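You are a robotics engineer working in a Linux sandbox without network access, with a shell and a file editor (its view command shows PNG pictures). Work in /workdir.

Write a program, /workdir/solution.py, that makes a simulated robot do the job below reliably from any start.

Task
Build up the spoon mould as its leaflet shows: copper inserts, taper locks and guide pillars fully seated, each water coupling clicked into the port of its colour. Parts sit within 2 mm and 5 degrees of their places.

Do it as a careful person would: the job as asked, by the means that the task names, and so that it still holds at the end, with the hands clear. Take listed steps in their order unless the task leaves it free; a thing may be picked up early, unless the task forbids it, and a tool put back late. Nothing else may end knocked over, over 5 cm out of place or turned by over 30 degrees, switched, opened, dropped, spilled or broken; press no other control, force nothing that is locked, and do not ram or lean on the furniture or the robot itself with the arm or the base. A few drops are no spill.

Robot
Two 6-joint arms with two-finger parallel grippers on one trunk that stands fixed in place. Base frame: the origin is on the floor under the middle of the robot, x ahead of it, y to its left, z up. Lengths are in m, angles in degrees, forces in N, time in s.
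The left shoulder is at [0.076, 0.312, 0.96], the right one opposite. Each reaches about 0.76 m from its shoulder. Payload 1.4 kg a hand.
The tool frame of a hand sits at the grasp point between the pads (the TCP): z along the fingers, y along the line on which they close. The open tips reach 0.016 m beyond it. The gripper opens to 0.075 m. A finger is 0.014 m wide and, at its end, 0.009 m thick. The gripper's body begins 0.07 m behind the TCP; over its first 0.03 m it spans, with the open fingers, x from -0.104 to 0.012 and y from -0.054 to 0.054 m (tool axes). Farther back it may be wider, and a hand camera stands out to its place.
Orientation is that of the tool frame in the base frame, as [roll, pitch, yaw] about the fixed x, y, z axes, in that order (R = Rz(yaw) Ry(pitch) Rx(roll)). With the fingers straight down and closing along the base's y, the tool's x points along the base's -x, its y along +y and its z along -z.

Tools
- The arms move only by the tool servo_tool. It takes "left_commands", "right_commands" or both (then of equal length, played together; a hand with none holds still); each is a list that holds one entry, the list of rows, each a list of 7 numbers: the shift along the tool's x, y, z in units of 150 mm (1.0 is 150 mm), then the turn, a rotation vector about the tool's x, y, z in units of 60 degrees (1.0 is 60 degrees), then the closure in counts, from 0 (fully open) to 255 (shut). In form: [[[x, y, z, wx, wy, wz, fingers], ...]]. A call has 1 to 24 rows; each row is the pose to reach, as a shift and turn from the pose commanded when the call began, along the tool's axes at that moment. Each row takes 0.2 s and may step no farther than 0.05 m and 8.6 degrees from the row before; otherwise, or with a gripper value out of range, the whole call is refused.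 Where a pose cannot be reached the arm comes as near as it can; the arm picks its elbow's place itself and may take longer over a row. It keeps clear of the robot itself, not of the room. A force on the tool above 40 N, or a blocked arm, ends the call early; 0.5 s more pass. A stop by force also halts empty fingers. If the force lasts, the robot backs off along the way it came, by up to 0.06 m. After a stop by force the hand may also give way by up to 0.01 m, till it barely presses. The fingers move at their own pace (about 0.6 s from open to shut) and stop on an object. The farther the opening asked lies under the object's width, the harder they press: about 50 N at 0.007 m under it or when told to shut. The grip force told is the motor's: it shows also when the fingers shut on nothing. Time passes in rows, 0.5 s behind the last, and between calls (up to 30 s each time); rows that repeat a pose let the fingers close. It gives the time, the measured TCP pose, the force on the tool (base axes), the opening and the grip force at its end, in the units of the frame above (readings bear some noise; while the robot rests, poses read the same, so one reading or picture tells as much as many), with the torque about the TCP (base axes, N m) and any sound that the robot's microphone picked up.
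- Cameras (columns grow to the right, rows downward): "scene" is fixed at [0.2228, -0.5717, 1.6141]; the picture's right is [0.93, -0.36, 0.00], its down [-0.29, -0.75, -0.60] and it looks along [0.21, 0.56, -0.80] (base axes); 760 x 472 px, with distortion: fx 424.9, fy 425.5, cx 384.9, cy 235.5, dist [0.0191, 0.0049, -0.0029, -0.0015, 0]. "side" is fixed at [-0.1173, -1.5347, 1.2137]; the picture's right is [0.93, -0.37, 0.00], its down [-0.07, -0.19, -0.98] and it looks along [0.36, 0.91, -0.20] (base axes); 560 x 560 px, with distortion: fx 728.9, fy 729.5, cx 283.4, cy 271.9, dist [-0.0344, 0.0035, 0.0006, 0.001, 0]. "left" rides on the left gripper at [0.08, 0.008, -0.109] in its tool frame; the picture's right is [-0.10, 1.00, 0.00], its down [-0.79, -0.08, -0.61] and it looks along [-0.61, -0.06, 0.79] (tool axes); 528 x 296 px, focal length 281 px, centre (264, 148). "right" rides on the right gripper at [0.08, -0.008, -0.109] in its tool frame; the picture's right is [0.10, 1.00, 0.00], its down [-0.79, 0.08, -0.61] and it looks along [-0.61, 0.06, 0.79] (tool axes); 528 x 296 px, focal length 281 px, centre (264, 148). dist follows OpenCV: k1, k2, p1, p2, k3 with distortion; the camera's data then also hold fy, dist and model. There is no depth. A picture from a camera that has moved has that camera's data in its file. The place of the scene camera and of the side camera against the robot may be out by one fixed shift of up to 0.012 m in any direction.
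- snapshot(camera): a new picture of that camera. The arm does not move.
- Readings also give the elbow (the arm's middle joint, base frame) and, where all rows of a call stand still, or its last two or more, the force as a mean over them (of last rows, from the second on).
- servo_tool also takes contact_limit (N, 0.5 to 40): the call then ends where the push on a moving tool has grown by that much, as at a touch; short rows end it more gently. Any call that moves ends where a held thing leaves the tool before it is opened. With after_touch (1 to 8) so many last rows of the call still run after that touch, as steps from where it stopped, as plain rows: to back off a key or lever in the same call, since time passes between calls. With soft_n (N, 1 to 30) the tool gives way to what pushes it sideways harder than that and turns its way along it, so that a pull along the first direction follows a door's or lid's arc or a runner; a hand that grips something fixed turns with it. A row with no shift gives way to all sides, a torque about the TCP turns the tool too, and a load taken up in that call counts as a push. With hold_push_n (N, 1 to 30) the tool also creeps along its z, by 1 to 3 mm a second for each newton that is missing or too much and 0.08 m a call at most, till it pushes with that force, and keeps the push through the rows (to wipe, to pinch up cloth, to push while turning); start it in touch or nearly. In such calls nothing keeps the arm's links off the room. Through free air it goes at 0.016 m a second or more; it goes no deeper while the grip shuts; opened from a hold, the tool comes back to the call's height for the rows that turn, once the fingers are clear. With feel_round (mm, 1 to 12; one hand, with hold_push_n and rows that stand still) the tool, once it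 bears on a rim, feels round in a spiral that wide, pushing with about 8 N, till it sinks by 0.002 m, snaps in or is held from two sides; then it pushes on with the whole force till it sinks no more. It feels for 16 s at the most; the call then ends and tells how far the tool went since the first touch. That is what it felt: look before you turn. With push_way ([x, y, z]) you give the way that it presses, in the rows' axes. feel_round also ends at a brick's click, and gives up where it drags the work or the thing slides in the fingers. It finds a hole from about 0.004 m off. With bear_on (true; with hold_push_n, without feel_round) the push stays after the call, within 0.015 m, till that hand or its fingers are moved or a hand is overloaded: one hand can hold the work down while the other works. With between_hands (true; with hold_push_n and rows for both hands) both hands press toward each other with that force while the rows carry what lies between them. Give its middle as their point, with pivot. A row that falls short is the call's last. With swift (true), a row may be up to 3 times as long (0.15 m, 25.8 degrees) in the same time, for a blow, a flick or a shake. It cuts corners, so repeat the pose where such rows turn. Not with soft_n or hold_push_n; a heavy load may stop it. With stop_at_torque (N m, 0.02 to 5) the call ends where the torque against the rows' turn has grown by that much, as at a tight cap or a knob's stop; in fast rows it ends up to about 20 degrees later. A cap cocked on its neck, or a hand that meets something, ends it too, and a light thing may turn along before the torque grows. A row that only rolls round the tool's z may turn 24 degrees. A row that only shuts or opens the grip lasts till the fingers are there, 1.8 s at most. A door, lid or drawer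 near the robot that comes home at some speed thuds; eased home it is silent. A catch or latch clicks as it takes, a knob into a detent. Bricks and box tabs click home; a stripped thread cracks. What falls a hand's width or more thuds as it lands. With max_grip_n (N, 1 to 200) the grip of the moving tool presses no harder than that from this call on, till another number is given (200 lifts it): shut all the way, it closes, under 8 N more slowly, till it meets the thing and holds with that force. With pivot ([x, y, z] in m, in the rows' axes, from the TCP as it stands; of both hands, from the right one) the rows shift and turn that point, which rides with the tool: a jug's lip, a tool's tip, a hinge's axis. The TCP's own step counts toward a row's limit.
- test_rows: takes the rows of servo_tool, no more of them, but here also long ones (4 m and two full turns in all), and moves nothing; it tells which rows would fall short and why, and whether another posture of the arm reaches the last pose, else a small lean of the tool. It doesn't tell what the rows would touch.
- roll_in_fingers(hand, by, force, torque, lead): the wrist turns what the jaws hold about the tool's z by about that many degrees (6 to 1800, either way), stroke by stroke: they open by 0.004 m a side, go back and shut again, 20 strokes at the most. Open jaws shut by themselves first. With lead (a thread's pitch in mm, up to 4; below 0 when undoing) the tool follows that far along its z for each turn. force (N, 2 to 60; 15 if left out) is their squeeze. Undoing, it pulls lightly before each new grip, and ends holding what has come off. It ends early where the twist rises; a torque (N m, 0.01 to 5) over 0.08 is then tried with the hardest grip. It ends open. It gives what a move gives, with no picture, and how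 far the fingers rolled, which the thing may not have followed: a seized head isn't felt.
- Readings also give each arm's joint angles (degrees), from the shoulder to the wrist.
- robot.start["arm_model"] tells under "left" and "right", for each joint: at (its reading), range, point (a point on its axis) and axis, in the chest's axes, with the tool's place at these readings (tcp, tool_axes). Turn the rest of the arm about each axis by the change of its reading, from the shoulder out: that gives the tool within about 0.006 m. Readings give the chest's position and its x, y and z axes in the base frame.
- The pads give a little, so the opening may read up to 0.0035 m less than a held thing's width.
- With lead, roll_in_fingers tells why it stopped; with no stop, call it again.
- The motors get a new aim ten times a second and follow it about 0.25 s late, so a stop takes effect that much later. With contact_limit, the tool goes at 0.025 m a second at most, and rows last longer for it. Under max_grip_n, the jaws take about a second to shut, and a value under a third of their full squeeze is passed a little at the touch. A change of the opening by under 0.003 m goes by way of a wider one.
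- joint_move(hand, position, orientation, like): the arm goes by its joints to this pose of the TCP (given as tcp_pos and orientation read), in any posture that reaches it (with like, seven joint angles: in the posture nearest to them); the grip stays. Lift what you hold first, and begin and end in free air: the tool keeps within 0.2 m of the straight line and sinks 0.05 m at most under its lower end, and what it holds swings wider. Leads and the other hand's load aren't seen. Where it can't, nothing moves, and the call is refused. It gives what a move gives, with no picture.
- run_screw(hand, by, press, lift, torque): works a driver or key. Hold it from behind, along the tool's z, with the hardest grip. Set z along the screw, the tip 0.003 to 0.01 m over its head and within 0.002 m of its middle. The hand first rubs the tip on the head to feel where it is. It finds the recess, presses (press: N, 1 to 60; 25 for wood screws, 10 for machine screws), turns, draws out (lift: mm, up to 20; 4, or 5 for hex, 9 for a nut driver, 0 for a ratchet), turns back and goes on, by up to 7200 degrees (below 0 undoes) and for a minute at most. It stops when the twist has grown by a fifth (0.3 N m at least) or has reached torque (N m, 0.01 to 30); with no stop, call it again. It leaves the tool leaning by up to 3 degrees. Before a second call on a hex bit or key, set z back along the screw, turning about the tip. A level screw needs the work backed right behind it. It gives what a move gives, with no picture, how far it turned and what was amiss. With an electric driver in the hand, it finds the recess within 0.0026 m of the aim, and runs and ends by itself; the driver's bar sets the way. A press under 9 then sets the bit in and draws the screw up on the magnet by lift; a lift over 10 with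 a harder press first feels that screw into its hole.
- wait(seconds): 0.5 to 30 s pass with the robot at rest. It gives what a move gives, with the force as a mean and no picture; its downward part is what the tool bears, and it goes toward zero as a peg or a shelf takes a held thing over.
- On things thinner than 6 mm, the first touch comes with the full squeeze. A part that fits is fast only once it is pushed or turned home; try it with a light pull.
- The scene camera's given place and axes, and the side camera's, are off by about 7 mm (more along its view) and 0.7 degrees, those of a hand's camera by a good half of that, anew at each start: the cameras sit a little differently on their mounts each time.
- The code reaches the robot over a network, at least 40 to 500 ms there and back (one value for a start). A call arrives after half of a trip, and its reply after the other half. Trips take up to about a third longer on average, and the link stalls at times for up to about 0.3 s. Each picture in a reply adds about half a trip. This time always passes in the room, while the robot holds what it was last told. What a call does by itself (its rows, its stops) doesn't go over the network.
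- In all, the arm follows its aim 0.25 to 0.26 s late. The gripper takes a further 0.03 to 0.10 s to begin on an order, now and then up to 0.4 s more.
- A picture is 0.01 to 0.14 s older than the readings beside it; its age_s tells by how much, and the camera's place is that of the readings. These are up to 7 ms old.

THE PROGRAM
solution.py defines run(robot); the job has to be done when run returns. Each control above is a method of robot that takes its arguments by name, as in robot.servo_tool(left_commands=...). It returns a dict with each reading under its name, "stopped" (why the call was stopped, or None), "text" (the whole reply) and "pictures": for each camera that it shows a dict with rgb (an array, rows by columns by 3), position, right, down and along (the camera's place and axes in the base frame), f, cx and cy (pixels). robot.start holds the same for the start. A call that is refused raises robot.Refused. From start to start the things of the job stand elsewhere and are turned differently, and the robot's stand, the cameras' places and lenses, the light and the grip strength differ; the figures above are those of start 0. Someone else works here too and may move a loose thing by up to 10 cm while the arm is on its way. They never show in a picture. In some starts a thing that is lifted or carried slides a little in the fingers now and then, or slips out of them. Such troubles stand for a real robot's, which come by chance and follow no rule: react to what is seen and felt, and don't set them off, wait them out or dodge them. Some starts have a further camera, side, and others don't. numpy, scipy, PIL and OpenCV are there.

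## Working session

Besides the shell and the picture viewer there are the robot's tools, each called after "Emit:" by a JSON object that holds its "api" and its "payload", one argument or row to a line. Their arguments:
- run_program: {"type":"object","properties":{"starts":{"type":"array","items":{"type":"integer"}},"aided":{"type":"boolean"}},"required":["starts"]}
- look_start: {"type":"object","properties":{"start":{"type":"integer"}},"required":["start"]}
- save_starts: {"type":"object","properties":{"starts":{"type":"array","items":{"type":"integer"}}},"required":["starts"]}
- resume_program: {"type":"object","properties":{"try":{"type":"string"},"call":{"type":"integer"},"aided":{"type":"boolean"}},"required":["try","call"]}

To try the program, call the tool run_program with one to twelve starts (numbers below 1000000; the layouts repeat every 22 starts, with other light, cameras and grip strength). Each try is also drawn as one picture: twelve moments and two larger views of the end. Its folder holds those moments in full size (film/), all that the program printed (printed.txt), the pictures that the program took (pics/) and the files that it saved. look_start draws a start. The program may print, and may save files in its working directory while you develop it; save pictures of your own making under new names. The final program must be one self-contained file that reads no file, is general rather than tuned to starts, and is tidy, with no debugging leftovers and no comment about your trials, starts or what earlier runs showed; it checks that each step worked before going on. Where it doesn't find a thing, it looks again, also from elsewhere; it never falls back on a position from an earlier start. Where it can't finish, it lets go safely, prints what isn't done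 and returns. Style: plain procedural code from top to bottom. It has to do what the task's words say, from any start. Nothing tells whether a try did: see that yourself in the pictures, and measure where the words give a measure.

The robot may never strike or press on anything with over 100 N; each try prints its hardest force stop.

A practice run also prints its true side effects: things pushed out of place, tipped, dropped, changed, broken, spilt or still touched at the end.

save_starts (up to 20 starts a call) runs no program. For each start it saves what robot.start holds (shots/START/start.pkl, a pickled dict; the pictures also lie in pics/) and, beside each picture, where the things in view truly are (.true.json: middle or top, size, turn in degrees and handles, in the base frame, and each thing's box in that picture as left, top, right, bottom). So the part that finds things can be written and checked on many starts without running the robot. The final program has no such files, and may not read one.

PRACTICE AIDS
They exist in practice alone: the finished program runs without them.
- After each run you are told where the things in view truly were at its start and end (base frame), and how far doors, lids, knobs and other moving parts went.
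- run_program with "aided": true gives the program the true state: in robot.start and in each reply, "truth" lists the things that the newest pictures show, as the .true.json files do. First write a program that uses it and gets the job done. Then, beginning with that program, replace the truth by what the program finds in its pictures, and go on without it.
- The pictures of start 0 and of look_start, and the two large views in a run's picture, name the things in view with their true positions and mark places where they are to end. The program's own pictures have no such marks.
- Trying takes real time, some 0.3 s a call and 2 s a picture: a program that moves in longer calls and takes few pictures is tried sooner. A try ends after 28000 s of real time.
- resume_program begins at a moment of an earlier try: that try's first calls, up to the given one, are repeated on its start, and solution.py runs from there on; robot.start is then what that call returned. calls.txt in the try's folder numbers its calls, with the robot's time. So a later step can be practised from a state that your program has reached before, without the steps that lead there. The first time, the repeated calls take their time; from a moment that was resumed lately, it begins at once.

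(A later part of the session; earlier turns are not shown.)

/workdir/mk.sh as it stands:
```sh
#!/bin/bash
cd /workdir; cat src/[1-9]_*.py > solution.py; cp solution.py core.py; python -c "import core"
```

```bash
cd /workdir; cat src/9_work.py
```

```text
# ---------------------------------------------------------------- taking and seating a part

def see_held(arm, views):
    """Fits of the held part: as it sat in the fingers, and as it sits if it has slid."""
    part, hand = arm.held, tool_pose(arm)
    axes, pose = hand @ frame(p=GRIP_POINT), hand @ part.in_hand
    outline = open_outline(part.shape, pose, [block(np.eye(4), *box) for box in (PLATE, MANIFOLD)])
    moves = move_grid(axes, 0, 0, 0, span(0.002, 0.002), 0, span(0.002, 0.002))
    steady = search(views, outline, pose, moves, axes, [0.4, 0.4 * len(views) ** 2, 0.4, 0.0015, 0.001, 0.0015], 2)
    moves = move_grid(axes, 0, span(36, 4), 0, span(0.018, 0.002), 0, span(0.018, 0.002))
    slid = search(views, outline, pose, moves, axes, [1, 3, 1, 0.003, 0.001, 0.003], 3)
    note('   held', *[x for f in (steady, slid) for x in (round(f.share, 2), f.count, untwist(inverse(axes) @ f.pose @ inverse(pose) @ axes) * np.repeat([57.3, 1000], 3))]); mark(views, part, steady.pose) #DEV
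    steady.slid, slid.slid = False, True
    return slid if slid.share > steady.share + 0.15 and slid.count > 0.6 * steady.count else steady


def see_loose(part, views):
    """Correct a resting part's pose by new views of it. False if it is not there."""
    axes, outline = frame(p=apply(part.pose, heart(part.kind))), open_outline(part.shape, part.pose, scenery(part))
    tip, turns = 2 if part.fallen else 0.1, span(8, 4) if part.kind == 'insert' or part.fallen else 0
    spread = [tip, tip, 2, 0.0015, 0.0015, 0.0007 if views[0].placed else 0.0015]
    steady = fit(views, outline, part.pose, axes, spread, (6, 4, 3, 2, 2))
    moved = search(views, outline, part.pose, move_grid(axes, 0, 0, turns, span(0.006, 0.002), span(0.006, 0.002), 0), axes, spread, 3)
    found = moved if moved.share > max(0.7, steady.share + 0.15) and moved.count > 30 else steady
    shown = colours_at(views, apply(found.pose, part.shape.points * [0.7, 0.7, 1]), scenery(part))
    colour = (shown == COLOURS[part.kind][0]).sum() / max((shown != UNSEEN).sum(), 1)
    note('   loose', round(steady.share, 2), round(moved.share, 2), found.count, round(colour, 2), (found.pose - part.pose)[:3, 3] / MM, [bool(v.placed) for v in views]); mark(views, part, found.pose) #DEV
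    plain = COLOURS[part.kind][0] == STEEL or not colours_at(views, apply(found.pose, heart(part.kind))[None], scenery(part)).any()
    there = found.share > 0.55 and found.count > 15 and (colour > 0.1 or plain and found.share > 0.65 - 0.1 * (part.kind not in COUPLINGS))
    part.pose = found.pose if there else part.pose
    return there


def see_in_place(part, place, views):
    """How far a part stands above its seat, or None if it is not seen in its place."""
    depth, seat = SEAT_DEPTH[part.kind], seat_pose(place)
    whole = open_outline(part.shape, seat, scenery(part))
    moves = move_grid(seat, 0, 0, 0, 0, 0, np.arange(-0.001, depth + 0.003, 0.001))
    tip = 1.5 if part.kind == 'insert' else 0.3
    found = search(views, lambda eye: whole(eye)[whole(eye)[:, 2] > depth / MM - 0.1], seat, moves, seat, [tip, tip, 0.3, 0.0003, 0.0003, 0.003], 3)
    rise = (apply(found.pose, part.shape.points) - apply(seat, part.shape.points))[:, 2].mean()
    note('   in place', round(found.share, 2), found.count, 'rise', round(rise / MM, 1), 'lean', round(lean(found.pose), 1), (found.pose - seat)[:2, 3] / MM, [bool(v.placed) for v in views]); mark(views, part, found.pose) #DEV
    if found.share < 0.6 or found.count < 15 or length((found.pose - seat)[:2, 3]) > 0.003:
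        return None
    part.pose, part.fallen = found.pose, False
    return rise


def grip_pose(move):
    return skewed(move.part.pose @ move.hold, move.skew)


def opening_for(move):
    """How wide the fingers come to a part: with as much room to it as to what stands beside it."""
    hand, things, least = grip_pose(move), scenery(move.part), skewed_width(move.width, move.skew)
    widths = np.minimum(least + np.arange(0.020, 0.005, -0.002), 0.075)
    return max(widths, key=lambda width: min((width - least) / 2, clearance(apply(hand, fingers_at(width)), things, floor=-1)))


def standoff(arm, hand, part):
    """A pose of the open hand straight above its grip, clear of the part and of its neighbours."""
    points, things = hand_points(0.075 * (1 - arm.closure / 255)), scenery(part)
    least = max(0.035, apply(part.pose, part.shape.points)[:, 2].max() - apply(hand, fingers_at(0))[:, 2].min() + 0.012)
    for height in least + np.arange(4) * 0.01:
        above = shifted(hand, UP * height)
        if clearance(apply(above, points), things) > 0.01 or joints_for(arm, shifted(above, UP * 0.01)) is None:
            break
    return above


def line_up(arm, start, way, back):
    """Bring the pads to where these joint angles put them, each joint backing off and coming in along its way."""
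    bias, rates = np.zeros(6), point_rates(arm, start, GRIP_POINT)
    for tolerance in np.linspace(1.2, 3, 5) * MM:
        follow(arm, [start + bias - way * back * share for share in (0.7, 1, 0.6, 0.3, 0)], learning=0)
        miss = rates @ (arm.q - start)
        note('   lined', miss / MM, arm.q - start, way) #DEV
        if length(miss * [1, 1, 0.7]) < tolerance:
            break
        bias -= 0.8 * np.linalg.pinv(rates) @ miss


def close_in(arm, hand, above):
    """Line the open fingers up over a part, and sink them round it with every joint going on the way it came.

    Where they come to rest off their mark, they go up again and allow for that.
    """
    start, path, target = reach(arm, above), straight(arm, above, hand), apply(hand, GRIP_POINT)
    sinking = np.sign(np.where(np.abs(path[-1] - start) > 0.2, path[-1] - start, start - arm.q) + 1e-9)
    way, allowance = np.r_[sinking[0], 1, sinking[2:]], np.zeros(6)
    for tolerance in np.array([2.2, 2.6, 3.2, 4.5]) * MM:
        line_up(arm, start, way, BACK_OFF + np.abs(path[0] - start) * 0.8)
        lead, expected = arm.aim - start + drag(arm, sinking) - drag(arm, way), path[-1] + arm.q - start
        drive(arm, [q + lead + allowance * (i + 1) / len(path) for i, q in enumerate(path)] + [path[-1] + lead + allowance])
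        note('   sunk', (apply(tool_pose(arm), GRIP_POINT) - target) / MM, arm.q - path[-1]) #DEV
        allowance += 0.7 * (expected - arm.q)
        blocked = apply(tool_pose(arm), GRIP_POINT)[2] - target[2] > 0.008
        creep_down(arm, GRIP_POINT, target[2])
        rest(arm)
        miss = apply(tool_pose(arm), GRIP_POINT) - target
        note('   at grip', miss / MM) #DEV
        if length(miss) < tolerance:
            return
        if blocked and miss[2] > 0.003:
            break
        follow(arm, path[-2::-1] + [start], learning=0)
    raise RuntimeError('the fingers did not get to the part')


def home_in(arm, part):
    """Look at a part from the hand that is over it, and correct both by that. False if it is not where it was."""
    planned, view = part.pose, placed_view(arm, part)
    if not see_loose(part, [view]) and not part.confirmed:
        lose(part)
        return False
    change = apply(part.pose, heart(part.kind)) - apply(planned, heart(part.kind))
    if not view.placed and length(change) < 0.007:
        arm.fix, part.pose = shifted(arm.fix, -change), shifted(part.pose, -change)
        return True
    return length(change) < 0.004


def rake(move):
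    """Draw a part along with the shut fingertips. It has to be looked for afterwards."""
    arm, part, hand = move.arm, move.part, move.hand
    arm.closure = 255
    travel(arm, standoff(arm, hand, part))
    if not home_in(arm, part):
        return
    S.failures.append(hand)
    close_in(arm, hand, standoff(arm, hand, part))
    part.pose = shifted(part.pose, move.stroke)
    lose(part)
    hand_view(arm) #DEV
    follow(arm, [arm.q] * 3 + straight(arm, hand, shifted(hand, move.stroke), 0.004), 0, move.force)
    note('   raked', (tool_pose(arm) - hand)[:3, 3] / MM, move.stroke / MM, S.log[-2][4]); hand_view(arm) #DEV
    rise(arm, 0.04)


def take(move):
    """Grip a part. False if it is not where it was."""
    arm, part = move.arm, move.part
    arm.closure = closure_for(opening_for(move))
    travel(arm, standoff(arm, grip_pose(move), part))
    if not home_in(arm, part):
        return False
    hand, pads = grip_pose(move), frame(p=GRIP_POINT)
    part.takes, part.confirmed = part.takes + 1, False
    S.failures.append(hand)
    close_in(arm, hand, standoff(arm, hand, part))
    error = untwist(inverse(pads) @ inverse(tool_pose(arm)) @ hand @ pads)
    set_grip(arm, 0)
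    note('   shut', arm.width) #DEV
    if not 0.6 * move.width < arm.width < move.width + 0.003 + min(length(move.skew), 24) / 4000:
        raise RuntimeError('the fingers did not close on the part')
    S.failures.pop()
    part.in_hand = pads @ twist(error * [0, 1, 0, 1, 0, 1]) @ inverse(pads) @ inverse(move.hold)
    arm.held, part.width = part, arm.width
    return True


def rise(arm, height):
    follow(arm, upright_path(arm, arm.q, height) or [arm.q])


def hover(arm, hand, point, height):
    """Bring a point of the hand this far above where it is to go, last by the shoulder alone."""
    q = reach(arm, hand)
    lift = np.array([0, 1, 0, 0, 0, 0]) / point_rates(arm, q, point)[2, 1]
    high = tool_pose(arm, q + lift * (height + 0.03))
    travel(arm, high)
    q = reach(arm, high)
    follow(arm, [q - lift * drop for drop in (0.012, 0.022, 0.03)])


def lower(arm, point, target):
    """Aim a point of the hand with the wrist, and let the shoulder lower it onto the target."""
    drop, start = settle(arm, point, target)[1] - arm.q[1], arm.q.copy()
    follow(arm, [start + [0, x, 0, 0, 0, 0] for x in (0.3 * drop, 0.6 * drop, drop, drop + 0.4, drop + 0.8)], learning=0)


def push(arm, hand, point, forces):
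    """Go straight to a pose and push a point of the hand down with one force after another, stirring a little.

    Yields how far the point is still above where it should be.
    """
    path = straight(arm, tool_pose(arm), hand, 0.005)
    follow(arm, path, learning=0)
    base = arm.aim
    for force in forces:
        force = min(force, most_push(arm, path[-1], point))
        aim = base + give(arm, path[-1], force, point) - give(arm, path[-1])
        stir = [aim + [0, 0, 0, a, b, 0] for a, b in ((0, 2), (2, 0), (0, -2), (-2, 0), (0, 0), (0, 0))]
        drive(arm, [(arm.aim + aim) / 2] + stir)
        short = apply(tool_pose(arm), point) - apply(hand, point)
        note(f'   push {force}', short / MM, S.log[-1][4]) #DEV
        yield short[2] + 0.0004 * force


def relax(arm):
    drive(arm, [(arm.aim + arm.q) / 2, arm.q])


def let_go(arm):
    """Open the fingers, draw back and return a view of the part."""
    part = arm.held
    relax(arm)
    arm.held, part.in_hand = None, None
    set_grip(arm, min(0.075, part.width + 0.011))
    follow(arm, straight(arm, tool_pose(arm), standoff(arm, tool_pose(arm), part)))
    return placed_view(arm, part)


def helper_view(arm, target):
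    """A view of the held part from the side, by the other hand's camera."""
    helper, hand = other_arm(arm), tool_pose(arm)
    if not go_to_view(helper, target, 0.32, 30, 0, bearing(hand[:3, 2] - hand[:3, 0]) + arm.side * 75):
        return []
    view = placed_view(helper)
    park(helper)
    return [view] if view.placed else []


def bring(move, helped):
    """Carry the part over its goal and see how it sits in the fingers. False if that calls for a new plan."""
    arm, part, planned = move.arm, move.part, move.part.in_hand
    hover(arm, move.goal @ inverse(planned), planned[:3, 3], 0.02 if part.kind == 'insert' else 0.015)
    views = [placed_view(arm)]
    note('   hover', (part.pose - move.goal)[:3, 3] / MM, bool(views[0].placed), untwist(inverse(tool_pose(arm)) @ inverse(arm.fix) @ tool_pose(arm)) * np.repeat([57.3, 1000], 3)) #DEV
    found = see_held(arm, views)
    if helped or found.slid or found.share < 0.55:
        found = see_held(arm, views + helper_view(arm, move.goal[:3, 3] + UP * 0.02))
    part.doubts = part.doubts + 1 if found.share < 0.45 else 0
    if part.doubts:
        return part.doubts > 1
    part.pose, part.in_hand = found.pose, inverse(tool_pose(arm)) @ found.pose
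    change = untwist(inverse(planned) @ part.in_hand)
    return length(change[:2]) < math.radians(3.5) and length(change[3:]) < 0.006


def set_down(move):
    """Put the held part on the table and let go."""
    arm, part = move.arm, move.part
    follow(arm, straight(arm, tool_pose(arm), shifted(move.goal, -UP * 0.003) @ inverse(part.in_hand), 0.005), learning=0)
    note('   down', (tool_pose(arm) @ part.in_hand - move.goal)[:3, 3] / MM, lean(tool_pose(arm) @ part.in_hand), lean(move.goal)) #DEV
    creep_down(arm, part.in_hand[:3, 3], move.goal[2, 3])
    note('   down', (tool_pose(arm) @ part.in_hand - move.goal)[:3, 3] / MM) #DEV
    move.goal[:2, 3] = (tool_pose(arm) @ part.in_hand)[:2, 3]
    part.pose, part.fallen = move.goal, lean(move.goal) > 20
    part.takes -= 1
    if not see_loose(part, [let_go(arm)]):
        lose(part)


def free_depth(move):
    """How deep the hand can take the part into its place before it meets something."""
    part, things = move.part, scenery(move.part)
    for depth in np.arange(SEAT_DEPTH[part.kind], move.depth, -0.001):
        hand = shifted(move.goal, -UP * depth) @ inverse(part.in_hand)
        if clearance(apply(hand, fingers_at(part.width + 0.011)), things) > 0.001 and clearance(apply(hand, BODY_POINTS * MM), things) > 0.005:
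            return depth
    return move.depth


def seat(move):
    """Put the held part into its place and let go. False if it missed the opening and is still in the fingers."""
    arm, part, place = move.arm, move.part, move.place
    foot, depth = part.in_hand[:3, 3], free_depth(move)
    aside = [(0, 0), (0, 0), (2, 0), (-2, 0), (0, 2), (0, -2)][place.misses % 6]
    S.settles = [] #DEV
    lower(arm, foot, (place.mouth + [*aside, 0]) * MM)
    note('   settle', S.settles, 'down', apply(tool_pose(arm), foot) / MM - place.mouth, 'lean', round(lean(tool_pose(arm) @ part.in_hand), 1), 'depth', round(depth / MM)) #DEV
    first = min(depth, 0.008)
    S.heard = ''
    entered = any(short < max(first - 0.0035, 0.0015) for short in push(arm, shifted(move.goal, -UP * first) @ inverse(part.in_hand), foot, (2, 5, 9)))
    if not entered:
        place.misses += 1
        rise(arm, 0.03)
        return False
    if depth > first + 0.001:
        coupling = part.kind in COUPLINGS
        forces = (8, 13, 19, 26) if coupling else (3, 7)
        for short in push(arm, shifted(move.goal, -UP * depth) @ inverse(part.in_hand), foot, forces):
            if 'snap' in S.heard if coupling else short < 0.0015:
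                break
    relax(arm)
    if depth > 0.004 and 'snap' not in S.heard:
        view = placed_view(arm)
        found = see_held(arm, [view])
        note('   inside', found.pose[:3, 3] / MM - place.mouth, bool(view.placed)) #DEV
        if view.placed and found.share > 0.55 and found.pose[2, 3] > move.goal[2, 3] - 0.001:
            place.misses += 1
            rise(arm, 0.03)
            return False
    part.pose = shifted(move.goal, -UP * depth)
    check_seat(part, place, let_go(arm))
    return True


def check_seat(part, place, view):
    """See whether a part is home, and press it home if it is not."""
    coupling = part.kind in COUPLINGS
    for force in (10, 18, 28, 0):
        views = [view] if view and view.placed else []
        level = views and abs(bearing([length((view.pose - part.pose)[:2, 3]), view.pose[2, 3] - 0.02])) < 38
        height = see_in_place(part, place, views) if level else None
        for swing in (-20, 30):
            if height is None or height > 0.0012:
                views += look_at(place.mouth * MM + UP * 0.01, 0.2, 28, [swing], part)
                height = see_in_place(part, place, views) if views else None
        if height is None:
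            lose(part)
            return
        silent = coupling and 'snap' not in S.heard
        if silent and force == 10:
            check_ends(part)
        if part.fallen:
            return
        if height < 0.0015 and not (silent and force):
            part.seated, place.part = True, part
            return
        view = press(part, force) if force else None


def press(part, force):
    """Press on a part's top with the shut fingertips. Returns a view of it afterwards, or None if it is out of reach."""
    top, field = apply(part.pose, UP * part.shape.height), distance_field(bodies(part), S.field)
    tip = np.array([0.005, 0.0, 0.016])
    tilts, headings = (x.ravel() for x in np.meshgrid(range(0, 66, 5), range(0, 360, 15)))
    hands = np.array([frame(hand_axes(heading, tilt), top) @ frame(p=-tip) for tilt, heading in zip(tilts, headings)])
    costs = np.array([strain(arm, shifted(hands, -UP * 0.004), 0, field) + np.abs(tilts - 15) / 20 for arm in S.arms])
    if costs.min() == math.inf:
        return None
    arm, hand = S.arms[costs.min(1).argmin()], hands[costs.min(0).argmin()]
    arm.closure = 255
    hover(arm, hand, tip, 0.015)
    placed_view(arm, part)
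    lower(arm, tip, top)
    list(push(arm, shifted(hand, -UP * 0.004), tip, (force / 2, force)))
    relax(arm)
    rise(arm, 0.02)
    arm.closure = closure_for(0.05)
    follow(arm, straight(arm, tool_pose(arm), standoff(arm, hand, part)))
    return placed_view(arm, part)


def recover():
    """After a stop or a slip: bring the aims back to the arms, open empty hands and lift them clear."""
    for arm in S.arms:
        if arm.aim is None:
            read(S.robot.wait(seconds=1))
        if arm.held is not None and not holding(arm):
            arm.held.pose = tool_pose(arm) @ arm.held.in_hand
            lose(arm.held)
            arm.held = None
        if arm.aim is None:
            joint_move(arm, np.clip(arm.reading, JOINT_LOW, JOINT_HIGH))
        if arm.held is None and tool_pose(arm)[2, 3] < 0.1:
            set_grip(arm, min(0.075, arm.width + 0.012))
        if tool_pose(arm)[2, 3] < 0.1:
            rise(arm, 0.04)


def carry_out(move):
    arm, part = move.arm, move.part
    note('MOVE', part.kind, part.pose[:2, 3] / MM, '->', move.goal[:2, 3] / MM, arm.name, round(move.cost, 1), move.note) #DEV
    if move.stroke is not None:
        rake(move)
    elif (arm.held or take(move)) and bring(move, move.place is not None and move.place.misses > 0):
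        seat(move) if move.place else set_down(move)


def held_parts():
    return [arm.held for arm in S.arms if arm.held]


def attempt(step, *arguments):
    """Do a step, after getting clear if the last one went wrong. Returns what it returns, or None if it goes wrong."""
    try:
        if S.trouble:
            recover()
        S.trouble = False
        return step(*arguments)
    except (RuntimeError, S.robot.Refused) as trouble:
        print('Trying again:', trouble)
        S.trouble = True
        return None


def recover_parts(place):
    """Find the parts that are lost; one that was last at the mouth of the place may have gone in."""
    for part in lost_parts():
        if part.kind == place.kind and part.last_spot is not None and length((part.last_spot - place.mouth * MM)[:2]) < 0.02:
            part.pose = mouth_pose(place)
            check_seat(part, place, None)
    if any(not part.searches or part.kind == place.kind for part in lost_parts()):
        search_table([])


def work_on(place):
    """One step towards filling a place. True if it is filled or nothing is left to try."""
    if any(part.doubts == 1 for part in held_parts()):
        empty_hands()
    if not held_parts():
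        recover_parts(place)
    move = None if place.part else choose_move(place)
    if move is not None:
        carry_out(move)
    return move is None or place.part is not None


def put_aside(part):
    """One step towards setting a part down on the free table. False if there is no way."""
    move = best_move(part, None, field_without(part), 2 if part.in_hand is not None else stops_for(part))
    if move.cost < math.inf:
        carry_out(move)
    return move.cost < math.inf


def empty_hands():
    """One step towards setting a held part down. True once the hands are empty."""
    for part in held_parts():
        put_aside(part)
    return not held_parts()


def free_up(part):
    """One step towards getting a part out before the others shut it in. True if that needs no more."""
    if part.pose is None and not part.searches and not held_parts():
        search_table([])
    return part.pose is None or not (part.in_hand is not None or shut_in(part)) or not put_aside(part)


def repeat(step, times, *arguments):
    return any(attempt(step, *arguments) for _ in range(times))


def fill(place):
    repeat(work_on, 16, place)
    repeat(empty_hands, 4)


def inspect():
    """Look the mould over from both sides, and see to any part that is not home."""
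    views = [view for y in (0.07, -0.07) for view in look_at(np.array([0, y, 0.01]), 0.26, 30, (-25, 25))]
    for place in [place for place in S.places if place.part]:
        part = place.part
        height = see_in_place(part, place, views)
        if height is None or height > 0.0015:
            part.seated, place.part, S.heard = False, None, 'snap'
            check_seat(part, place, None)
    return True


def clear_hands():
    for arm in S.arms:
        park(arm)
    return True


def begin(robot):
    S.robot, S.places, S.arms = robot, new_places(), [new_arm('left', 1), new_arm('right', -1)]
    S.parts = [Record(kind=place.kind, shape=SHAPES[place.kind], pose=None, in_hand=None, width=0.0, fallen=False, seated=False,
                      takes=0, doubts=0, searches=0, confirmed=False, last_spot=None) for place in S.places]
    S.heard, S.trouble, S.failures, S.caution = '', False, [], 0.045
    S.leaflet = frame(rot_y(LEAFLET_LEAN), (0.125, -0.04, TABLE))
    S.log, S.views, S.settles, S.clock = [], [], [], 0 #DEV
    read(robot.start)


def get_ready():
    mould = locate_mould()
    if mould is None:
        return False
    S.base = inverse(frame(rot_z(bearing(mould[:3, 0])), [*mould[:2, 3], PLATE_HEIGHT]))
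    for arm in S.arms:
        calibrate(arm)
        joint_move(arm, rest_joints(arm))
    views = survey(S.arms[0]) + survey(S.arms[1])
    S.leaflet = find_leaflet(views)
    S.field = distance_field(fixtures())
    note('leaflet', S.log[-1][1:], 'mould', mould[:3, 3], [len(a.sights) for a in S.arms]) #DEV
    surveyed() #DEV
    attempt(search_table, views)
    S.caution = 0.03
    return True


def build():
    for _ in range(2):
        for place in S.places:
            if place.part is None:
                fill(place)
        repeat(inspect, 2)
        if all(place.part for place in S.places):
            break


def run(robot):
    begin(robot)
    if not get_ready():
        print('Not done: the mould was not found.')
        return
    for part in S.parts:
        repeat(free_up, 5, part)
        repeat(empty_hands, 4)
    build()
    repeat(clear_hands, 3)
    empty = [place.kind for place in S.places if place.part is None]
    print('Not done: ' + ', '.join(empty) if empty else 'The mould is built up.')
```

```bash
cd /workdir; mv exp.py exp_off.py; cat exp_off.py; ./mk.sh; python chk.py; cp -r src bak/src_run043; ls survey_only 2>/dev/null
```

```text
t=S.robot.start['time_s']
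def ready(f,n):
    restore(f,False);S.views=[];S.log=[];S.field=distance_field(fixtures());S.failures=[];S.trouble=True;S.caution=.03;S.heard=''
    S.parts=true_parts(n)
    for p in S.parts: p.doubts=0;p.searches=0;p.confirmed=False;p.width=0
    read(S.robot.start)
    for a in S.arms: a.aim=None
def from_view(d,i):
    restore(f'/workdir/runs/{d}/S.pkl',False);st=pickle.loads(S.views[i].state)
    for p,(P,seated,ih) in zip(S.parts,st): p.pose,p.seated,p.in_hand,p.searches,p.takes,p.doubts=P,seated,None,0,0,0;p.fallen=P is not None and lean(P)>12
    for pl in S.places: pl.part=None;pl.misses=0
    for p in S.parts:
        if p.seated: min(S.places,key=lambda pl:length(pl.mouth[:2]*MM-p.pose[:2,3])).part=p
    for p in lost_parts(): p.last_spot=next(s[0][:3,3] for k in range(i,0,-1) if hasattr(S.views[k],'state') for s in [pickle.loads(S.views[k].state)[[o is p for o in S.parts].index(True)]] if s[0] is not None)
    S.views=[];S.log=[];S.field=distance_field(fixtures());S.failures=[];S.trouble=True;S.heard=''
    read(S.robot.start)
    for a in S.arms: a.aim=None;a.held=None;a.fix=np.eye(4)
if t<200:
    ready(*(('/workdir/runs/030_start169/S0.pkl',15) if t>130 else ('/workdir/runs/038_start238/S0.pkl',18)))
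    min([p for p in S.parts if p.kind=='lock'],key=lambda p:p.pose[0,3]).kind='red'
    repeat(work_on,9,S.places[5]);print('RESULT',S.places[5].part is not None)
unused local eye finger_outline
unused local k true_parts
unused local None run
unused {'restore', 'true_parts', 'sys'}
```

Emit:
{"api": "run_program", "payload": {
  "starts": [242,243,244,245,246,247,248,249]
}}

```text
start 242: the program ran to its end; ended at 976 s after 525 calls; force stops 0; side effects: none; picture: runs/043_start242/film.png
truly, at the start (base frame, m): cavity insert middle [0.721, 0.311, 0.752], turned 8.0 degrees; cavity insert middle [0.422, 0.098, 0.752], turned 101.0 degrees; cavity insert middle [0.421, -0.011, 0.752], turned 151.0 degrees; cavity insert middle [0.51, -0.257, 0.752], turned 62.0 degrees; guide pillar middle [0.379, -0.101, 0.778], turned -5.0 degrees; guide pillar middle [0.416, -0.16, 0.778], turned -19.0 degrees; guide pillar middle [0.45, -0.098, 0.778], turned -113.0 degrees; thick guide pillar middle [0.633, -0.253, 0.778], turned 47.0 degrees; taper lock middle [0.506, 0.264, 0.757], turned 145.0 degrees; taper lock middle [0.424, 0.268, 0.757], turned 79.0 degrees; blue water coupling middle [0.476, 0.203, 0.763], turned -105.0 degrees; red water coupling middle [0.657, 0.236, 0.763], turned -169.0 degrees; blue hose plug middle [0.396, -0.388, 0.747], turned 180.0 degrees; yellow hose plug middle [0.436, -0.388, 0.747], turned 180.0 degrees; blue hose plug middle [0.476, -0.388, 0.747], turned 180.0 degrees; yellow hose plug middle [0.516, -0.388, 0.747], turned 180.0 degrees
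truly, at the end (base frame, m): cavity insert middle [0.544, 0.003, 0.779], turned -90.0 degrees; cavity insert middle [0.606, 0.097, 0.779], turned 90.0 degrees; cavity insert middle [0.606, 0.003, 0.779], turned -90.0 degrees; cavity insert middle [0.544, 0.097, 0.779], turned 90.0 degrees; guide pillar middle [0.509, 0.152, 0.792], turned -118.0 degrees; guide pillar middle [0.641, -0.052, 0.792], turned -34.0 degrees; guide pillar middle [0.641, 0.152, 0.792], turned -128.0 degrees; thick guide pillar middle [0.509, -0.052, 0.792], turned 55.0 degrees; taper lock middle [0.503, 0.05, 0.786], turned 115.0 degrees; taper lock middle [0.647, 0.05, 0.786], turned 94.0 degrees; blue water coupling middle [0.551, 0.198, 0.783], turned 135.0 degrees; red water coupling middle [0.599, 0.198, 0.783], turned 114.0 degrees; blue hose plug middle [0.396, -0.388, 0.747], turned 180.0 degrees; yellow hose plug middle [0.436, -0.388, 0.747], turned 180.0 degrees; blue hose plug middle [0.476, -0.388, 0.747], turned 180.0 degrees; yellow hose plug middle [0.516, -0.388, 0.747], turned 180.0 degrees
the held thing left th
The mould is built up.
END [t=975 real=1465 cpu=104 m=482 v=75]

start 243: the program ran to its end; ended at 839 s after 482 calls; force stops 0; side effects: none; picture: runs/043_start243/film.png
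truly, at the start (base frame, m): cavity insert middle [0.331, 0.075, 0.752], turned -86.0 degrees; cavity insert middle [0.391, 0.099, 0.752], turned -87.0 degrees; cavity insert middle [0.345, -0.042, 0.752], turned -44.0 degrees; cavity insert middle [0.376, -0.304, 0.752], turned -140.0 degrees; guide pillar middle [0.64, -0.122, 0.778], turned -7.0 degrees; guide pillar middle [0.628, -0.063, 0.778], turned 83.0 degrees; guide pillar middle [0.653, -0.207, 0.778], turned -100.0 degrees; thick guide pillar middle [0.482, -0.336, 0.778], turned -18.0 degrees; taper lock middle [0.661, 0.275, 0.757], turned -157.0 degrees; taper lock middle [0.357, 0.167, 0.757], turned -21.0 degrees; blue water coupling middle [0.438, 0.233, 0.763], turned -129.0 degrees; red water coupling middle [0.383, 0.25, 0.763], turned -161.0 degrees; blue hose plug middle [0.346, -0.438, 0.747], turned 180.0 degrees; yellow hose plug middle [0.386, -0.438, 0.747], turned 180.0 degrees; blue hose plug middle [0.426, -0.438, 0.747], turned 180.0 degrees; yellow hose plug middle [0.466, -0.438, 0.747], turned 180.0 degrees
truly, at the end (base frame, m): cavity insert middle [0.556, 0.047, 0.779], turned 90.0 degrees; cavity insert middle [0.494, -0.047, 0.779], turned -90.0 degrees; cavity insert middle [0.494, 0.047, 0.779], turned 90.0 degrees; cavity insert middle [0.556, -0.047, 0.779], turned -90.0 degrees; guide pillar middle [0.591, -0.102, 0.792], turned -37.0 degrees; guide pillar middle [0.459, 0.102, 0.792], turned -172.0 degrees; guide pillar middle [0.591, 0.102, 0.792], turned -66.0 degrees; thick guide pillar middle [0.459, -0.102, 0.792], turned -49.0 degrees; taper lock middle [0.453, 0.0, 0.786], turned -166.0 degrees; taper lock middle [0.597, 0.0, 0.786], turned -42.0 degrees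; blue water coupling middle [0.501, 0.148, 0.783], turned -129.0 degrees; red water coupling middle [0.549, 0.148, 0.783], turned 8.0 degrees; blue hose plug middle [0.346, -0.438, 0.747], turned 180.0 degrees; yellow hose plug middle [0.386, -0.438, 0.747], turned 180.0 degrees; blue hose plug middle [0.426, -0.438, 0.747], turned 180.0 degrees; yellow hose plug middle [0.466, -0.438, 0.747], turned 180.0 degrees

The mould is built up.
END [t=838 real=1297 cpu=125 m=483 v=75]

start 244: the program ran to its end; ended at 949 s after 432 calls; force stops 0; side effects: none; picture: runs/043_start244/film.png
truly, at the start (base frame, m): cavity insert middle [0.369, 0.223, 0.752], turned -66.0 degrees; cavity insert middle [0.628, 0.189, 0.752], turned 168.0 degrees; cavity insert middle [0.351, -0.049, 0.752], turned 179.0 degrees; cavity insert middle [0.417, -0.161, 0.752], turned 138.0 degrees; guide pillar middle [0.391, -0.274, 0.778], turned -171.0 degrees; guide pillar middle [0.507, -0.178, 0.778], turned -108.0 degrees; guide pillar middle [0.63, -0.007, 0.778], turned 101.0 degrees; thick guide pillar middle [0.495, -0.321, 0.778], turned -66.0 degrees; taper lock middle [0.389, 0.136, 0.757], turned 94.0 degrees; taper lock middle [0.337, 0.05, 0.757], turned -130.0 degrees; blue water coupling middle [0.479, 0.282, 0.763], turned -163.0 degrees; red water coupling middle [0.441, 0.228, 0.763], turned -5.0 degrees; blue hose plug middle [0.346, -0.438, 0.747], turned 180.0 degrees; yellow hose plug middle [0.386, -0.438, 0.747], turned 180.0 degrees
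truly, at the end (base frame, m): cavity insert middle [0.556, -0.047, 0.779], turned -90.0 degrees; cavity insert middle [0.494, 0.047, 0.779], turned 90.0 degrees; cavity insert middle [0.556, 0.047, 0.779], turned 90.0 degrees; cavity insert middle [0.494, -0.047, 0.779], turned -90.0 degrees; guide pillar middle [0.591, -0.102, 0.792], turned -137.0 degrees; guide pillar middle [0.591, 0.102, 0.792], turned -136.0 degrees; guide pillar middle [0.459, 0.102, 0.792], turned 13.0 degrees; thick guide pillar middle [0.459, -0.102, 0.792], turned 144.0 degrees; taper lock middle [0.597, 0.0, 0.786], turned 64.0 degrees; taper lock middle [0.453, 0.0, 0.786], turned -11.0 degrees; blue water coupling middle [0.501, 0.148, 0.783], turned 107.0 degrees; red water coupling middle [0.549, 0.148, 0.783], turned 83.0 degrees; blue hose plug middle [0.346, -0.438, 0.747], turned 180.0 degrees; yellow hose plug middle [0.386, -0.438, 0.747], turned 180.0 degrees; blue hose plug middle [0.426, -0.438, 0.747], turned 180.0 degrees; yellow hose plug middle [0.466, -0.438, 0.747], turned 180.0 degrees

The mould is built up.
END [t=949 real=1474 cpu=147 m=483 v=77]

start 245: the program ran to its end; ended at 786 s after 411 calls; force stops 0; side effects: none; picture: runs/043_start245/film.png
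truly, at the start (base frame, m): cavity insert middle [0.413, 0.17, 0.752], turned 13.0 degrees; cavity insert middle [0.408, 0.016, 0.752], turned 137.0 degrees; cavity insert middle [0.401, -0.076, 0.752], turned 49.0 degrees; cavity insert middle [0.474, -0.302, 0.752], turned 136.0 degrees; guide pillar middle [0.431, -0.146, 0.778], turned 35.0 degrees; guide pillar middle [0.584, -0.317, 0.778], turned 70.0 degrees; guide pillar middle [0.69, 0.036, 0.778], turned -55.0 degrees; thick guide pillar middle [0.673, -0.173, 0.778], turned -85.0 degrees; taper lock middle [0.382, 0.25, 0.757], turned -43.0 degrees; taper lock middle [0.544, 0.277, 0.757], turned -113.0 degrees; blue water coupling middle [0.748, 0.255, 0.763], turned 130.0 degrees; red water coupling middle [0.543, 0.224, 0.763], turned -155.0 degrees; blue hose plug middle [0.396, -0.438, 0.747], turned 180.0 degrees; yellow hose plug middle [0.436, -0.438, 0.747], turned 180.0 degrees; blue hose plug middle [0.476, -0.438, 0.747], turned 180.0 degrees
truly, at the end (base frame, m): cavity insert middle [0.606, -0.047, 0.779], turned -90.0 degrees; cavity insert middle [0.544, 0.047, 0.779], turned 90.0 degrees; cavity insert middle [0.606, 0.047, 0.779], turned 90.0 degrees; cavity insert middle [0.544, -0.047, 0.779], turned -90.0 degrees; guide pillar middle [0.641, 0.102, 0.792], turned 109.0 degrees; guide pillar middle [0.641, -0.102, 0.792], turned 125.0 degrees; guide pillar middle [0.509, 0.102, 0.792], turned -116.0 degrees; thick guide pillar middle [0.509, -0.102, 0.792], turned -160.0 degrees; taper lock middle [0.503, 0.0, 0.786], turned -103.0 degrees; taper lock middle [0.647, 0.0, 0.786], turned -99.0 degrees; blue water coupling middle [0.551, 0.148, 0.783], turned 56.0 degrees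; red water coupling middle [0.599, 0.148, 0.783], turned 144.0 degrees; blue hose plug middle [0.396, -0.438, 0.747], turned 180.0 degrees; yellow hose plug middle [0.436, -0.438, 0.747], turned 180.0 degrees; blue hose plug middle [0.476, -0.438, 0.747], turned 180.0 degrees; yellow hose plug middle [0.516, -0.438, 0.747], turned 180.0 degrees

The mould is built up.
END [t=786 real=1191 cpu=110 m=483 v=69]

start 246: the program ran to its end; ended at 1064 s after 528 calls; force stops 0; side effects: none; picture: runs/043_start246/film.png
truly, at the start (base frame, m): cavity insert middle [0.403, 0.105, 0.752], turned -15.0 degrees; cavity insert middle [0.501, 0.299, 0.752], turned -92.0 degrees; cavity insert middle [0.428, -0.025, 0.752], turned -14.0 degrees; cavity insert middle [0.528, -0.265, 0.752], turned 102.0 degrees; guide pillar middle [0.398, -0.224, 0.778], turned 177.0 degrees; guide pillar middle [0.473, 0.111, 0.778], turned 67.0 degrees; guide pillar middle [0.602, -0.111, 0.778], turned -74.0 degrees; thick guide pillar middle [0.394, -0.103, 0.778], turned 51.0 degrees; taper lock middle [0.4, 0.177, 0.757], turned -97.0 degrees; taper lock middle [0.58, 0.331, 0.757], turned -127.0 degrees; blue water coupling middle [0.416, 0.241, 0.763], turned 103.0 degrees; red water coupling middle [0.679, 0.157, 0.763], turned -163.0 degrees; blue hose plug middle [0.396, -0.388, 0.747], turned 180.0 degrees; yellow hose plug middle [0.436, -0.388, 0.747], turned 180.0 degrees; blue hose plug middle [0.476, -0.388, 0.747], turned 180.0 degrees; yellow hose plug middle [0.516, -0.388, 0.747], turned 180.0 degrees
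truly, at the end (base frame, m): cavity insert middle [0.544, 0.097, 0.779], turned 90.0 degrees; cavity insert middle [0.606, 0.003, 0.779], turned -90.0 degrees; cavity insert middle [0.606, 0.097, 0.779], turned 90.0 degrees; cavity insert middle [0.544, 0.003, 0.779], turned -90.0 degrees; guide pillar middle [0.641, 0.152, 0.792], turned -123.0 degrees; guide pillar middle [0.509, 0.152, 0.792], turned 149.0 degrees; guide pillar middle [0.641, -0.052, 0.792], turned -44.0 degrees; thick guide pillar middle [0.509, -0.052, 0.792], turned 50.0 degrees; taper lock middle [0.647, 0.05, 0.786], turned -63.0 degrees; taper lock middle [0.503, 0.05, 0.786], turned 144.0 degrees; blue water coupling middle [0.551, 0.198, 0.783], turned 103.0 degrees; red water coupling middle [0.599, 0.198, 0.783], turned 122.0 degrees; blue hose plug middle [0.396, -0.388, 0.747], turned 180.0 degrees; yellow hose plug middle [0.436, -0.388, 0.747], turned 180.0 degrees; blue hose plug middle [0.476, -0.388, 0.747], turned 180.0 degrees; yellow hose plug middle [0.516, -0.388, 0.747], turned 180.0 degrees
the held thing left th
The mould is built up.
END [t=1064 real=1596 cpu=223 m=528 v=104]

start 247: the program ran to its end; ended at 845 s after 488 calls; force stops 0; side effects: none; picture: runs/043_start247/film.png
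truly, at the start (base frame, m): cavity insert middle [0.64, 0.09, 0.752], turned -80.0 degrees; cavity insert middle [0.347, 0.11, 0.752], turned -56.0 degrees; cavity insert middle [0.387, -0.141, 0.752], turned 132.0 degrees; cavity insert middle [0.359, -0.003, 0.752], turned 36.0 degrees; guide pillar middle [0.648, 0.008, 0.778], turned 109.0 degrees; guide pillar middle [0.594, -0.06, 0.778], turned -4.0 degrees; guide pillar middle [0.501, -0.228, 0.778], turned 82.0 degrees; thick guide pillar middle [0.648, -0.195, 0.778], turned -140.0 degrees; taper lock middle [0.422, 0.368, 0.757], turned 23.0 degrees; taper lock middle [0.335, 0.204, 0.757], turned -65.0 degrees; blue water coupling middle [0.386, 0.289, 0.763], turned 117.0 degrees; red water coupling middle [0.488, 0.316, 0.763], turned -70.0 degrees; blue hose plug middle [0.346, -0.338, 0.747], turned 180.0 degrees; yellow hose plug middle [0.386, -0.338, 0.747], turned 180.0 degrees; blue hose plug middle [0.426, -0.338, 0.747], turned 180.0 degrees; yellow hose plug middle [0.466, -0.338, 0.747], turned 180.0 degrees
truly, at the end (base frame, m): cavity insert middle [0.494, 0.053, 0.779], turned -90.0 degrees; cavity insert middle [0.556, 0.147, 0.779], turned 90.0 degrees; cavity insert middle [0.494, 0.147, 0.779], turned 90.0 degrees; cavity insert middle [0.556, 0.053, 0.779], turned -90.0 degrees; guide pillar middle [0.459, 0.202, 0.792], turned 61.0 degrees; guide pillar middle [0.591, 0.202, 0.792], turned -64.0 degrees; guide pillar middle [0.591, -0.002, 0.792], turned 112.0 degrees; thick guide pillar middle [0.459, -0.002, 0.792], turned -141.0 degrees; taper lock middle [0.597, 0.1, 0.786], turned -81.0 degrees; taper lock middle [0.453, 0.1, 0.786], turned -5.0 degrees; blue water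 coupling middle [0.501, 0.248, 0.783], turned -139.0 degrees; red water coupling middle [0.549, 0.248, 0.783], turned 19.0 degrees; blue hose plug middle [0.346, -0.338, 0.747], turned 180.0 degrees; yellow hose plug middle [0.386, -0.338, 0.747], turned 180.0 degrees; blue hose plug middle [0.426, -0.338, 0.747], turned 180.0 degrees; yellow hose plug middle [0.466, -0.338, 0.747], turned 180.0 degrees

The mould is built up.
END [t=845 real=1265 cpu=114 m=481 v=73]

start 248: the program ran to its end; ended at 854 s after 471 calls; force stops 0; side effects: none; picture: runs/043_start248/film.png
truly, at the start (base frame, m): cavity insert middle [0.44, 0.235, 0.752], turned -28.0 degrees; cavity insert middle [0.349, 0.103, 0.752], turned 149.0 degrees; cavity insert middle [0.422, -0.086, 0.752], turned 34.0 degrees; cavity insert middle [0.424, -0.261, 0.752], turned 152.0 degrees; guide pillar middle [0.69, -0.29, 0.778], turned 180.0 degrees; guide pillar middle [0.697, -0.245, 0.778], turned 47.0 degrees; guide pillar middle [0.469, -0.177, 0.778], turned -126.0 degrees; thick guide pillar middle [0.617, -0.287, 0.778], turned 73.0 degrees; taper lock middle [0.696, 0.203, 0.757], turned 7.0 degrees; taper lock middle [0.512, 0.269, 0.757], turned 162.0 degrees; blue water coupling middle [0.559, 0.226, 0.763], turned 165.0 degrees; red water coupling middle [0.699, 0.268, 0.763], turned 47.0 degrees; blue hose plug middle [0.396, -0.438, 0.747], turned 180.0 degrees; yellow hose plug middle [0.436, -0.438, 0.747], turned 180.0 degrees; blue hose plug middle [0.476, -0.438, 0.747], turned 180.0 degrees; yellow hose plug middle [0.516, -0.438, 0.747], turned 180.0 degrees
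truly, at the end (base frame, m): cavity insert middle [0.606, -0.047, 0.779], turned -91.0 degrees; cavity insert middle [0.544, 0.047, 0.779], turned 91.0 degrees; cavity insert middle [0.606, 0.047, 0.779], turned 90.0 degrees; cavity insert middle [0.544, -0.047, 0.779], turned -90.0 degrees; guide pillar middle [0.509, 0.102, 0.792], turned -165.0 degrees; guide pillar middle [0.641, -0.102, 0.792], turned 47.0 degrees; guide pillar middle [0.641, 0.102, 0.792], turned -96.0 degrees; thick guide pillar middle [0.509, -0.102, 0.792], turned 58.0 degrees; taper lock middle [0.503, 0.0, 0.786], turned 21.0 degrees; taper lock middle [0.647, 0.0, 0.786], turned 132.0 degrees; blue water coupling middle [0.551, 0.148, 0.783], turned 106.0 degrees; red water coupling middle [0.599, 0.148, 0.783], turned -12.0 degrees; blue hose plug middle [0.396, -0.438, 0.747], turned 180.0 degrees; yellow hose plug middle [0.436, -0.438, 0.747], turned 180.0 degrees; blue hose plug middle [0.476, -0.438, 0.747], turned 180.0 degrees; yellow hose plug middle [0.516, -0.438, 0.747], turned 180.0 degrees

The mould is built up.
END [t=854 real=1336 cpu=102 m=483 v=74]

start 249: the program ran to its end; ended at 897 s after 489 calls; force stops 0; side effects: none; picture: runs/043_start249/film.png
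truly, at the start (base frame, m): cavity insert middle [0.416, 0.199, 0.752], turned -167.0 degrees; cavity insert middle [0.364, 0.003, 0.752], turned -116.0 degrees; cavity insert middle [0.349, 0.107, 0.752], turned 70.0 degrees; cavity insert middle [0.355, -0.125, 0.752], turned -54.0 degrees; guide pillar middle [0.628, -0.005, 0.778], turned -119.0 degrees; guide pillar middle [0.365, -0.211, 0.778], turned -111.0 degrees; guide pillar middle [0.389, -0.038, 0.75], turned -95.0 degrees; thick guide pillar middle [0.742, -0.27, 0.778], turned -59.0 degrees; taper lock middle [0.37, 0.261, 0.757], turned -142.0 degrees; taper lock middle [0.552, 0.288, 0.757], turned 35.0 degrees; blue water coupling middle [0.548, 0.197, 0.755], turned 143.0 degrees; red water coupling middle [0.631, 0.195, 0.763], turned 0.0 degrees; blue hose plug middle [0.346, -0.438, 0.747], turned 180.0 degrees; yellow hose plug middle [0.386, -0.438, 0.747], turned 180.0 degrees
truly, at the end (base frame, m): cavity insert middle [0.556, 0.047, 0.779], turned 90.0 degrees; cavity insert middle [0.556, -0.047, 0.779], turned -90.0 degrees; cavity insert middle [0.494, 0.047, 0.779], turned 90.0 degrees; cavity insert middle [0.494, -0.047, 0.779], turned -90.0 degrees; guide pillar middle [0.591, -0.102, 0.792], turned -164.0 degrees; guide pillar middle [0.591, 0.102, 0.792], turned -122.0 degrees; guide pillar middle [0.459, 0.102, 0.792], turned 34.0 degrees; thick guide pillar middle [0.459, -0.102, 0.792], turned -104.0 degrees; taper lock middle [0.597, 0.0, 0.786], turned 173.0 degrees; taper lock middle [0.453, 0.0, 0.786], turned -10.0 degrees; blue water coupling middle [0.501, 0.148, 0.783], turned -59.0 degrees; red water coupling middle [0.549, 0.148, 0.783], turned -60.0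 degrees; blue hose plug middle [0.346, -0.438, 0.747], turned 180.0 degrees; yellow hose plug middle [0.386, -0.438, 0.747], turned 180.0 degrees; blue hose plug middle [0.426, -0.438, 0.747], turned 180.0 degrees; yellow hose plug middle [0.466, -0.438, 0.747], turned 180.0 degrees

The mould is built up.
END [t=897 real=1512 cpu=199 m=482 v=87]
```

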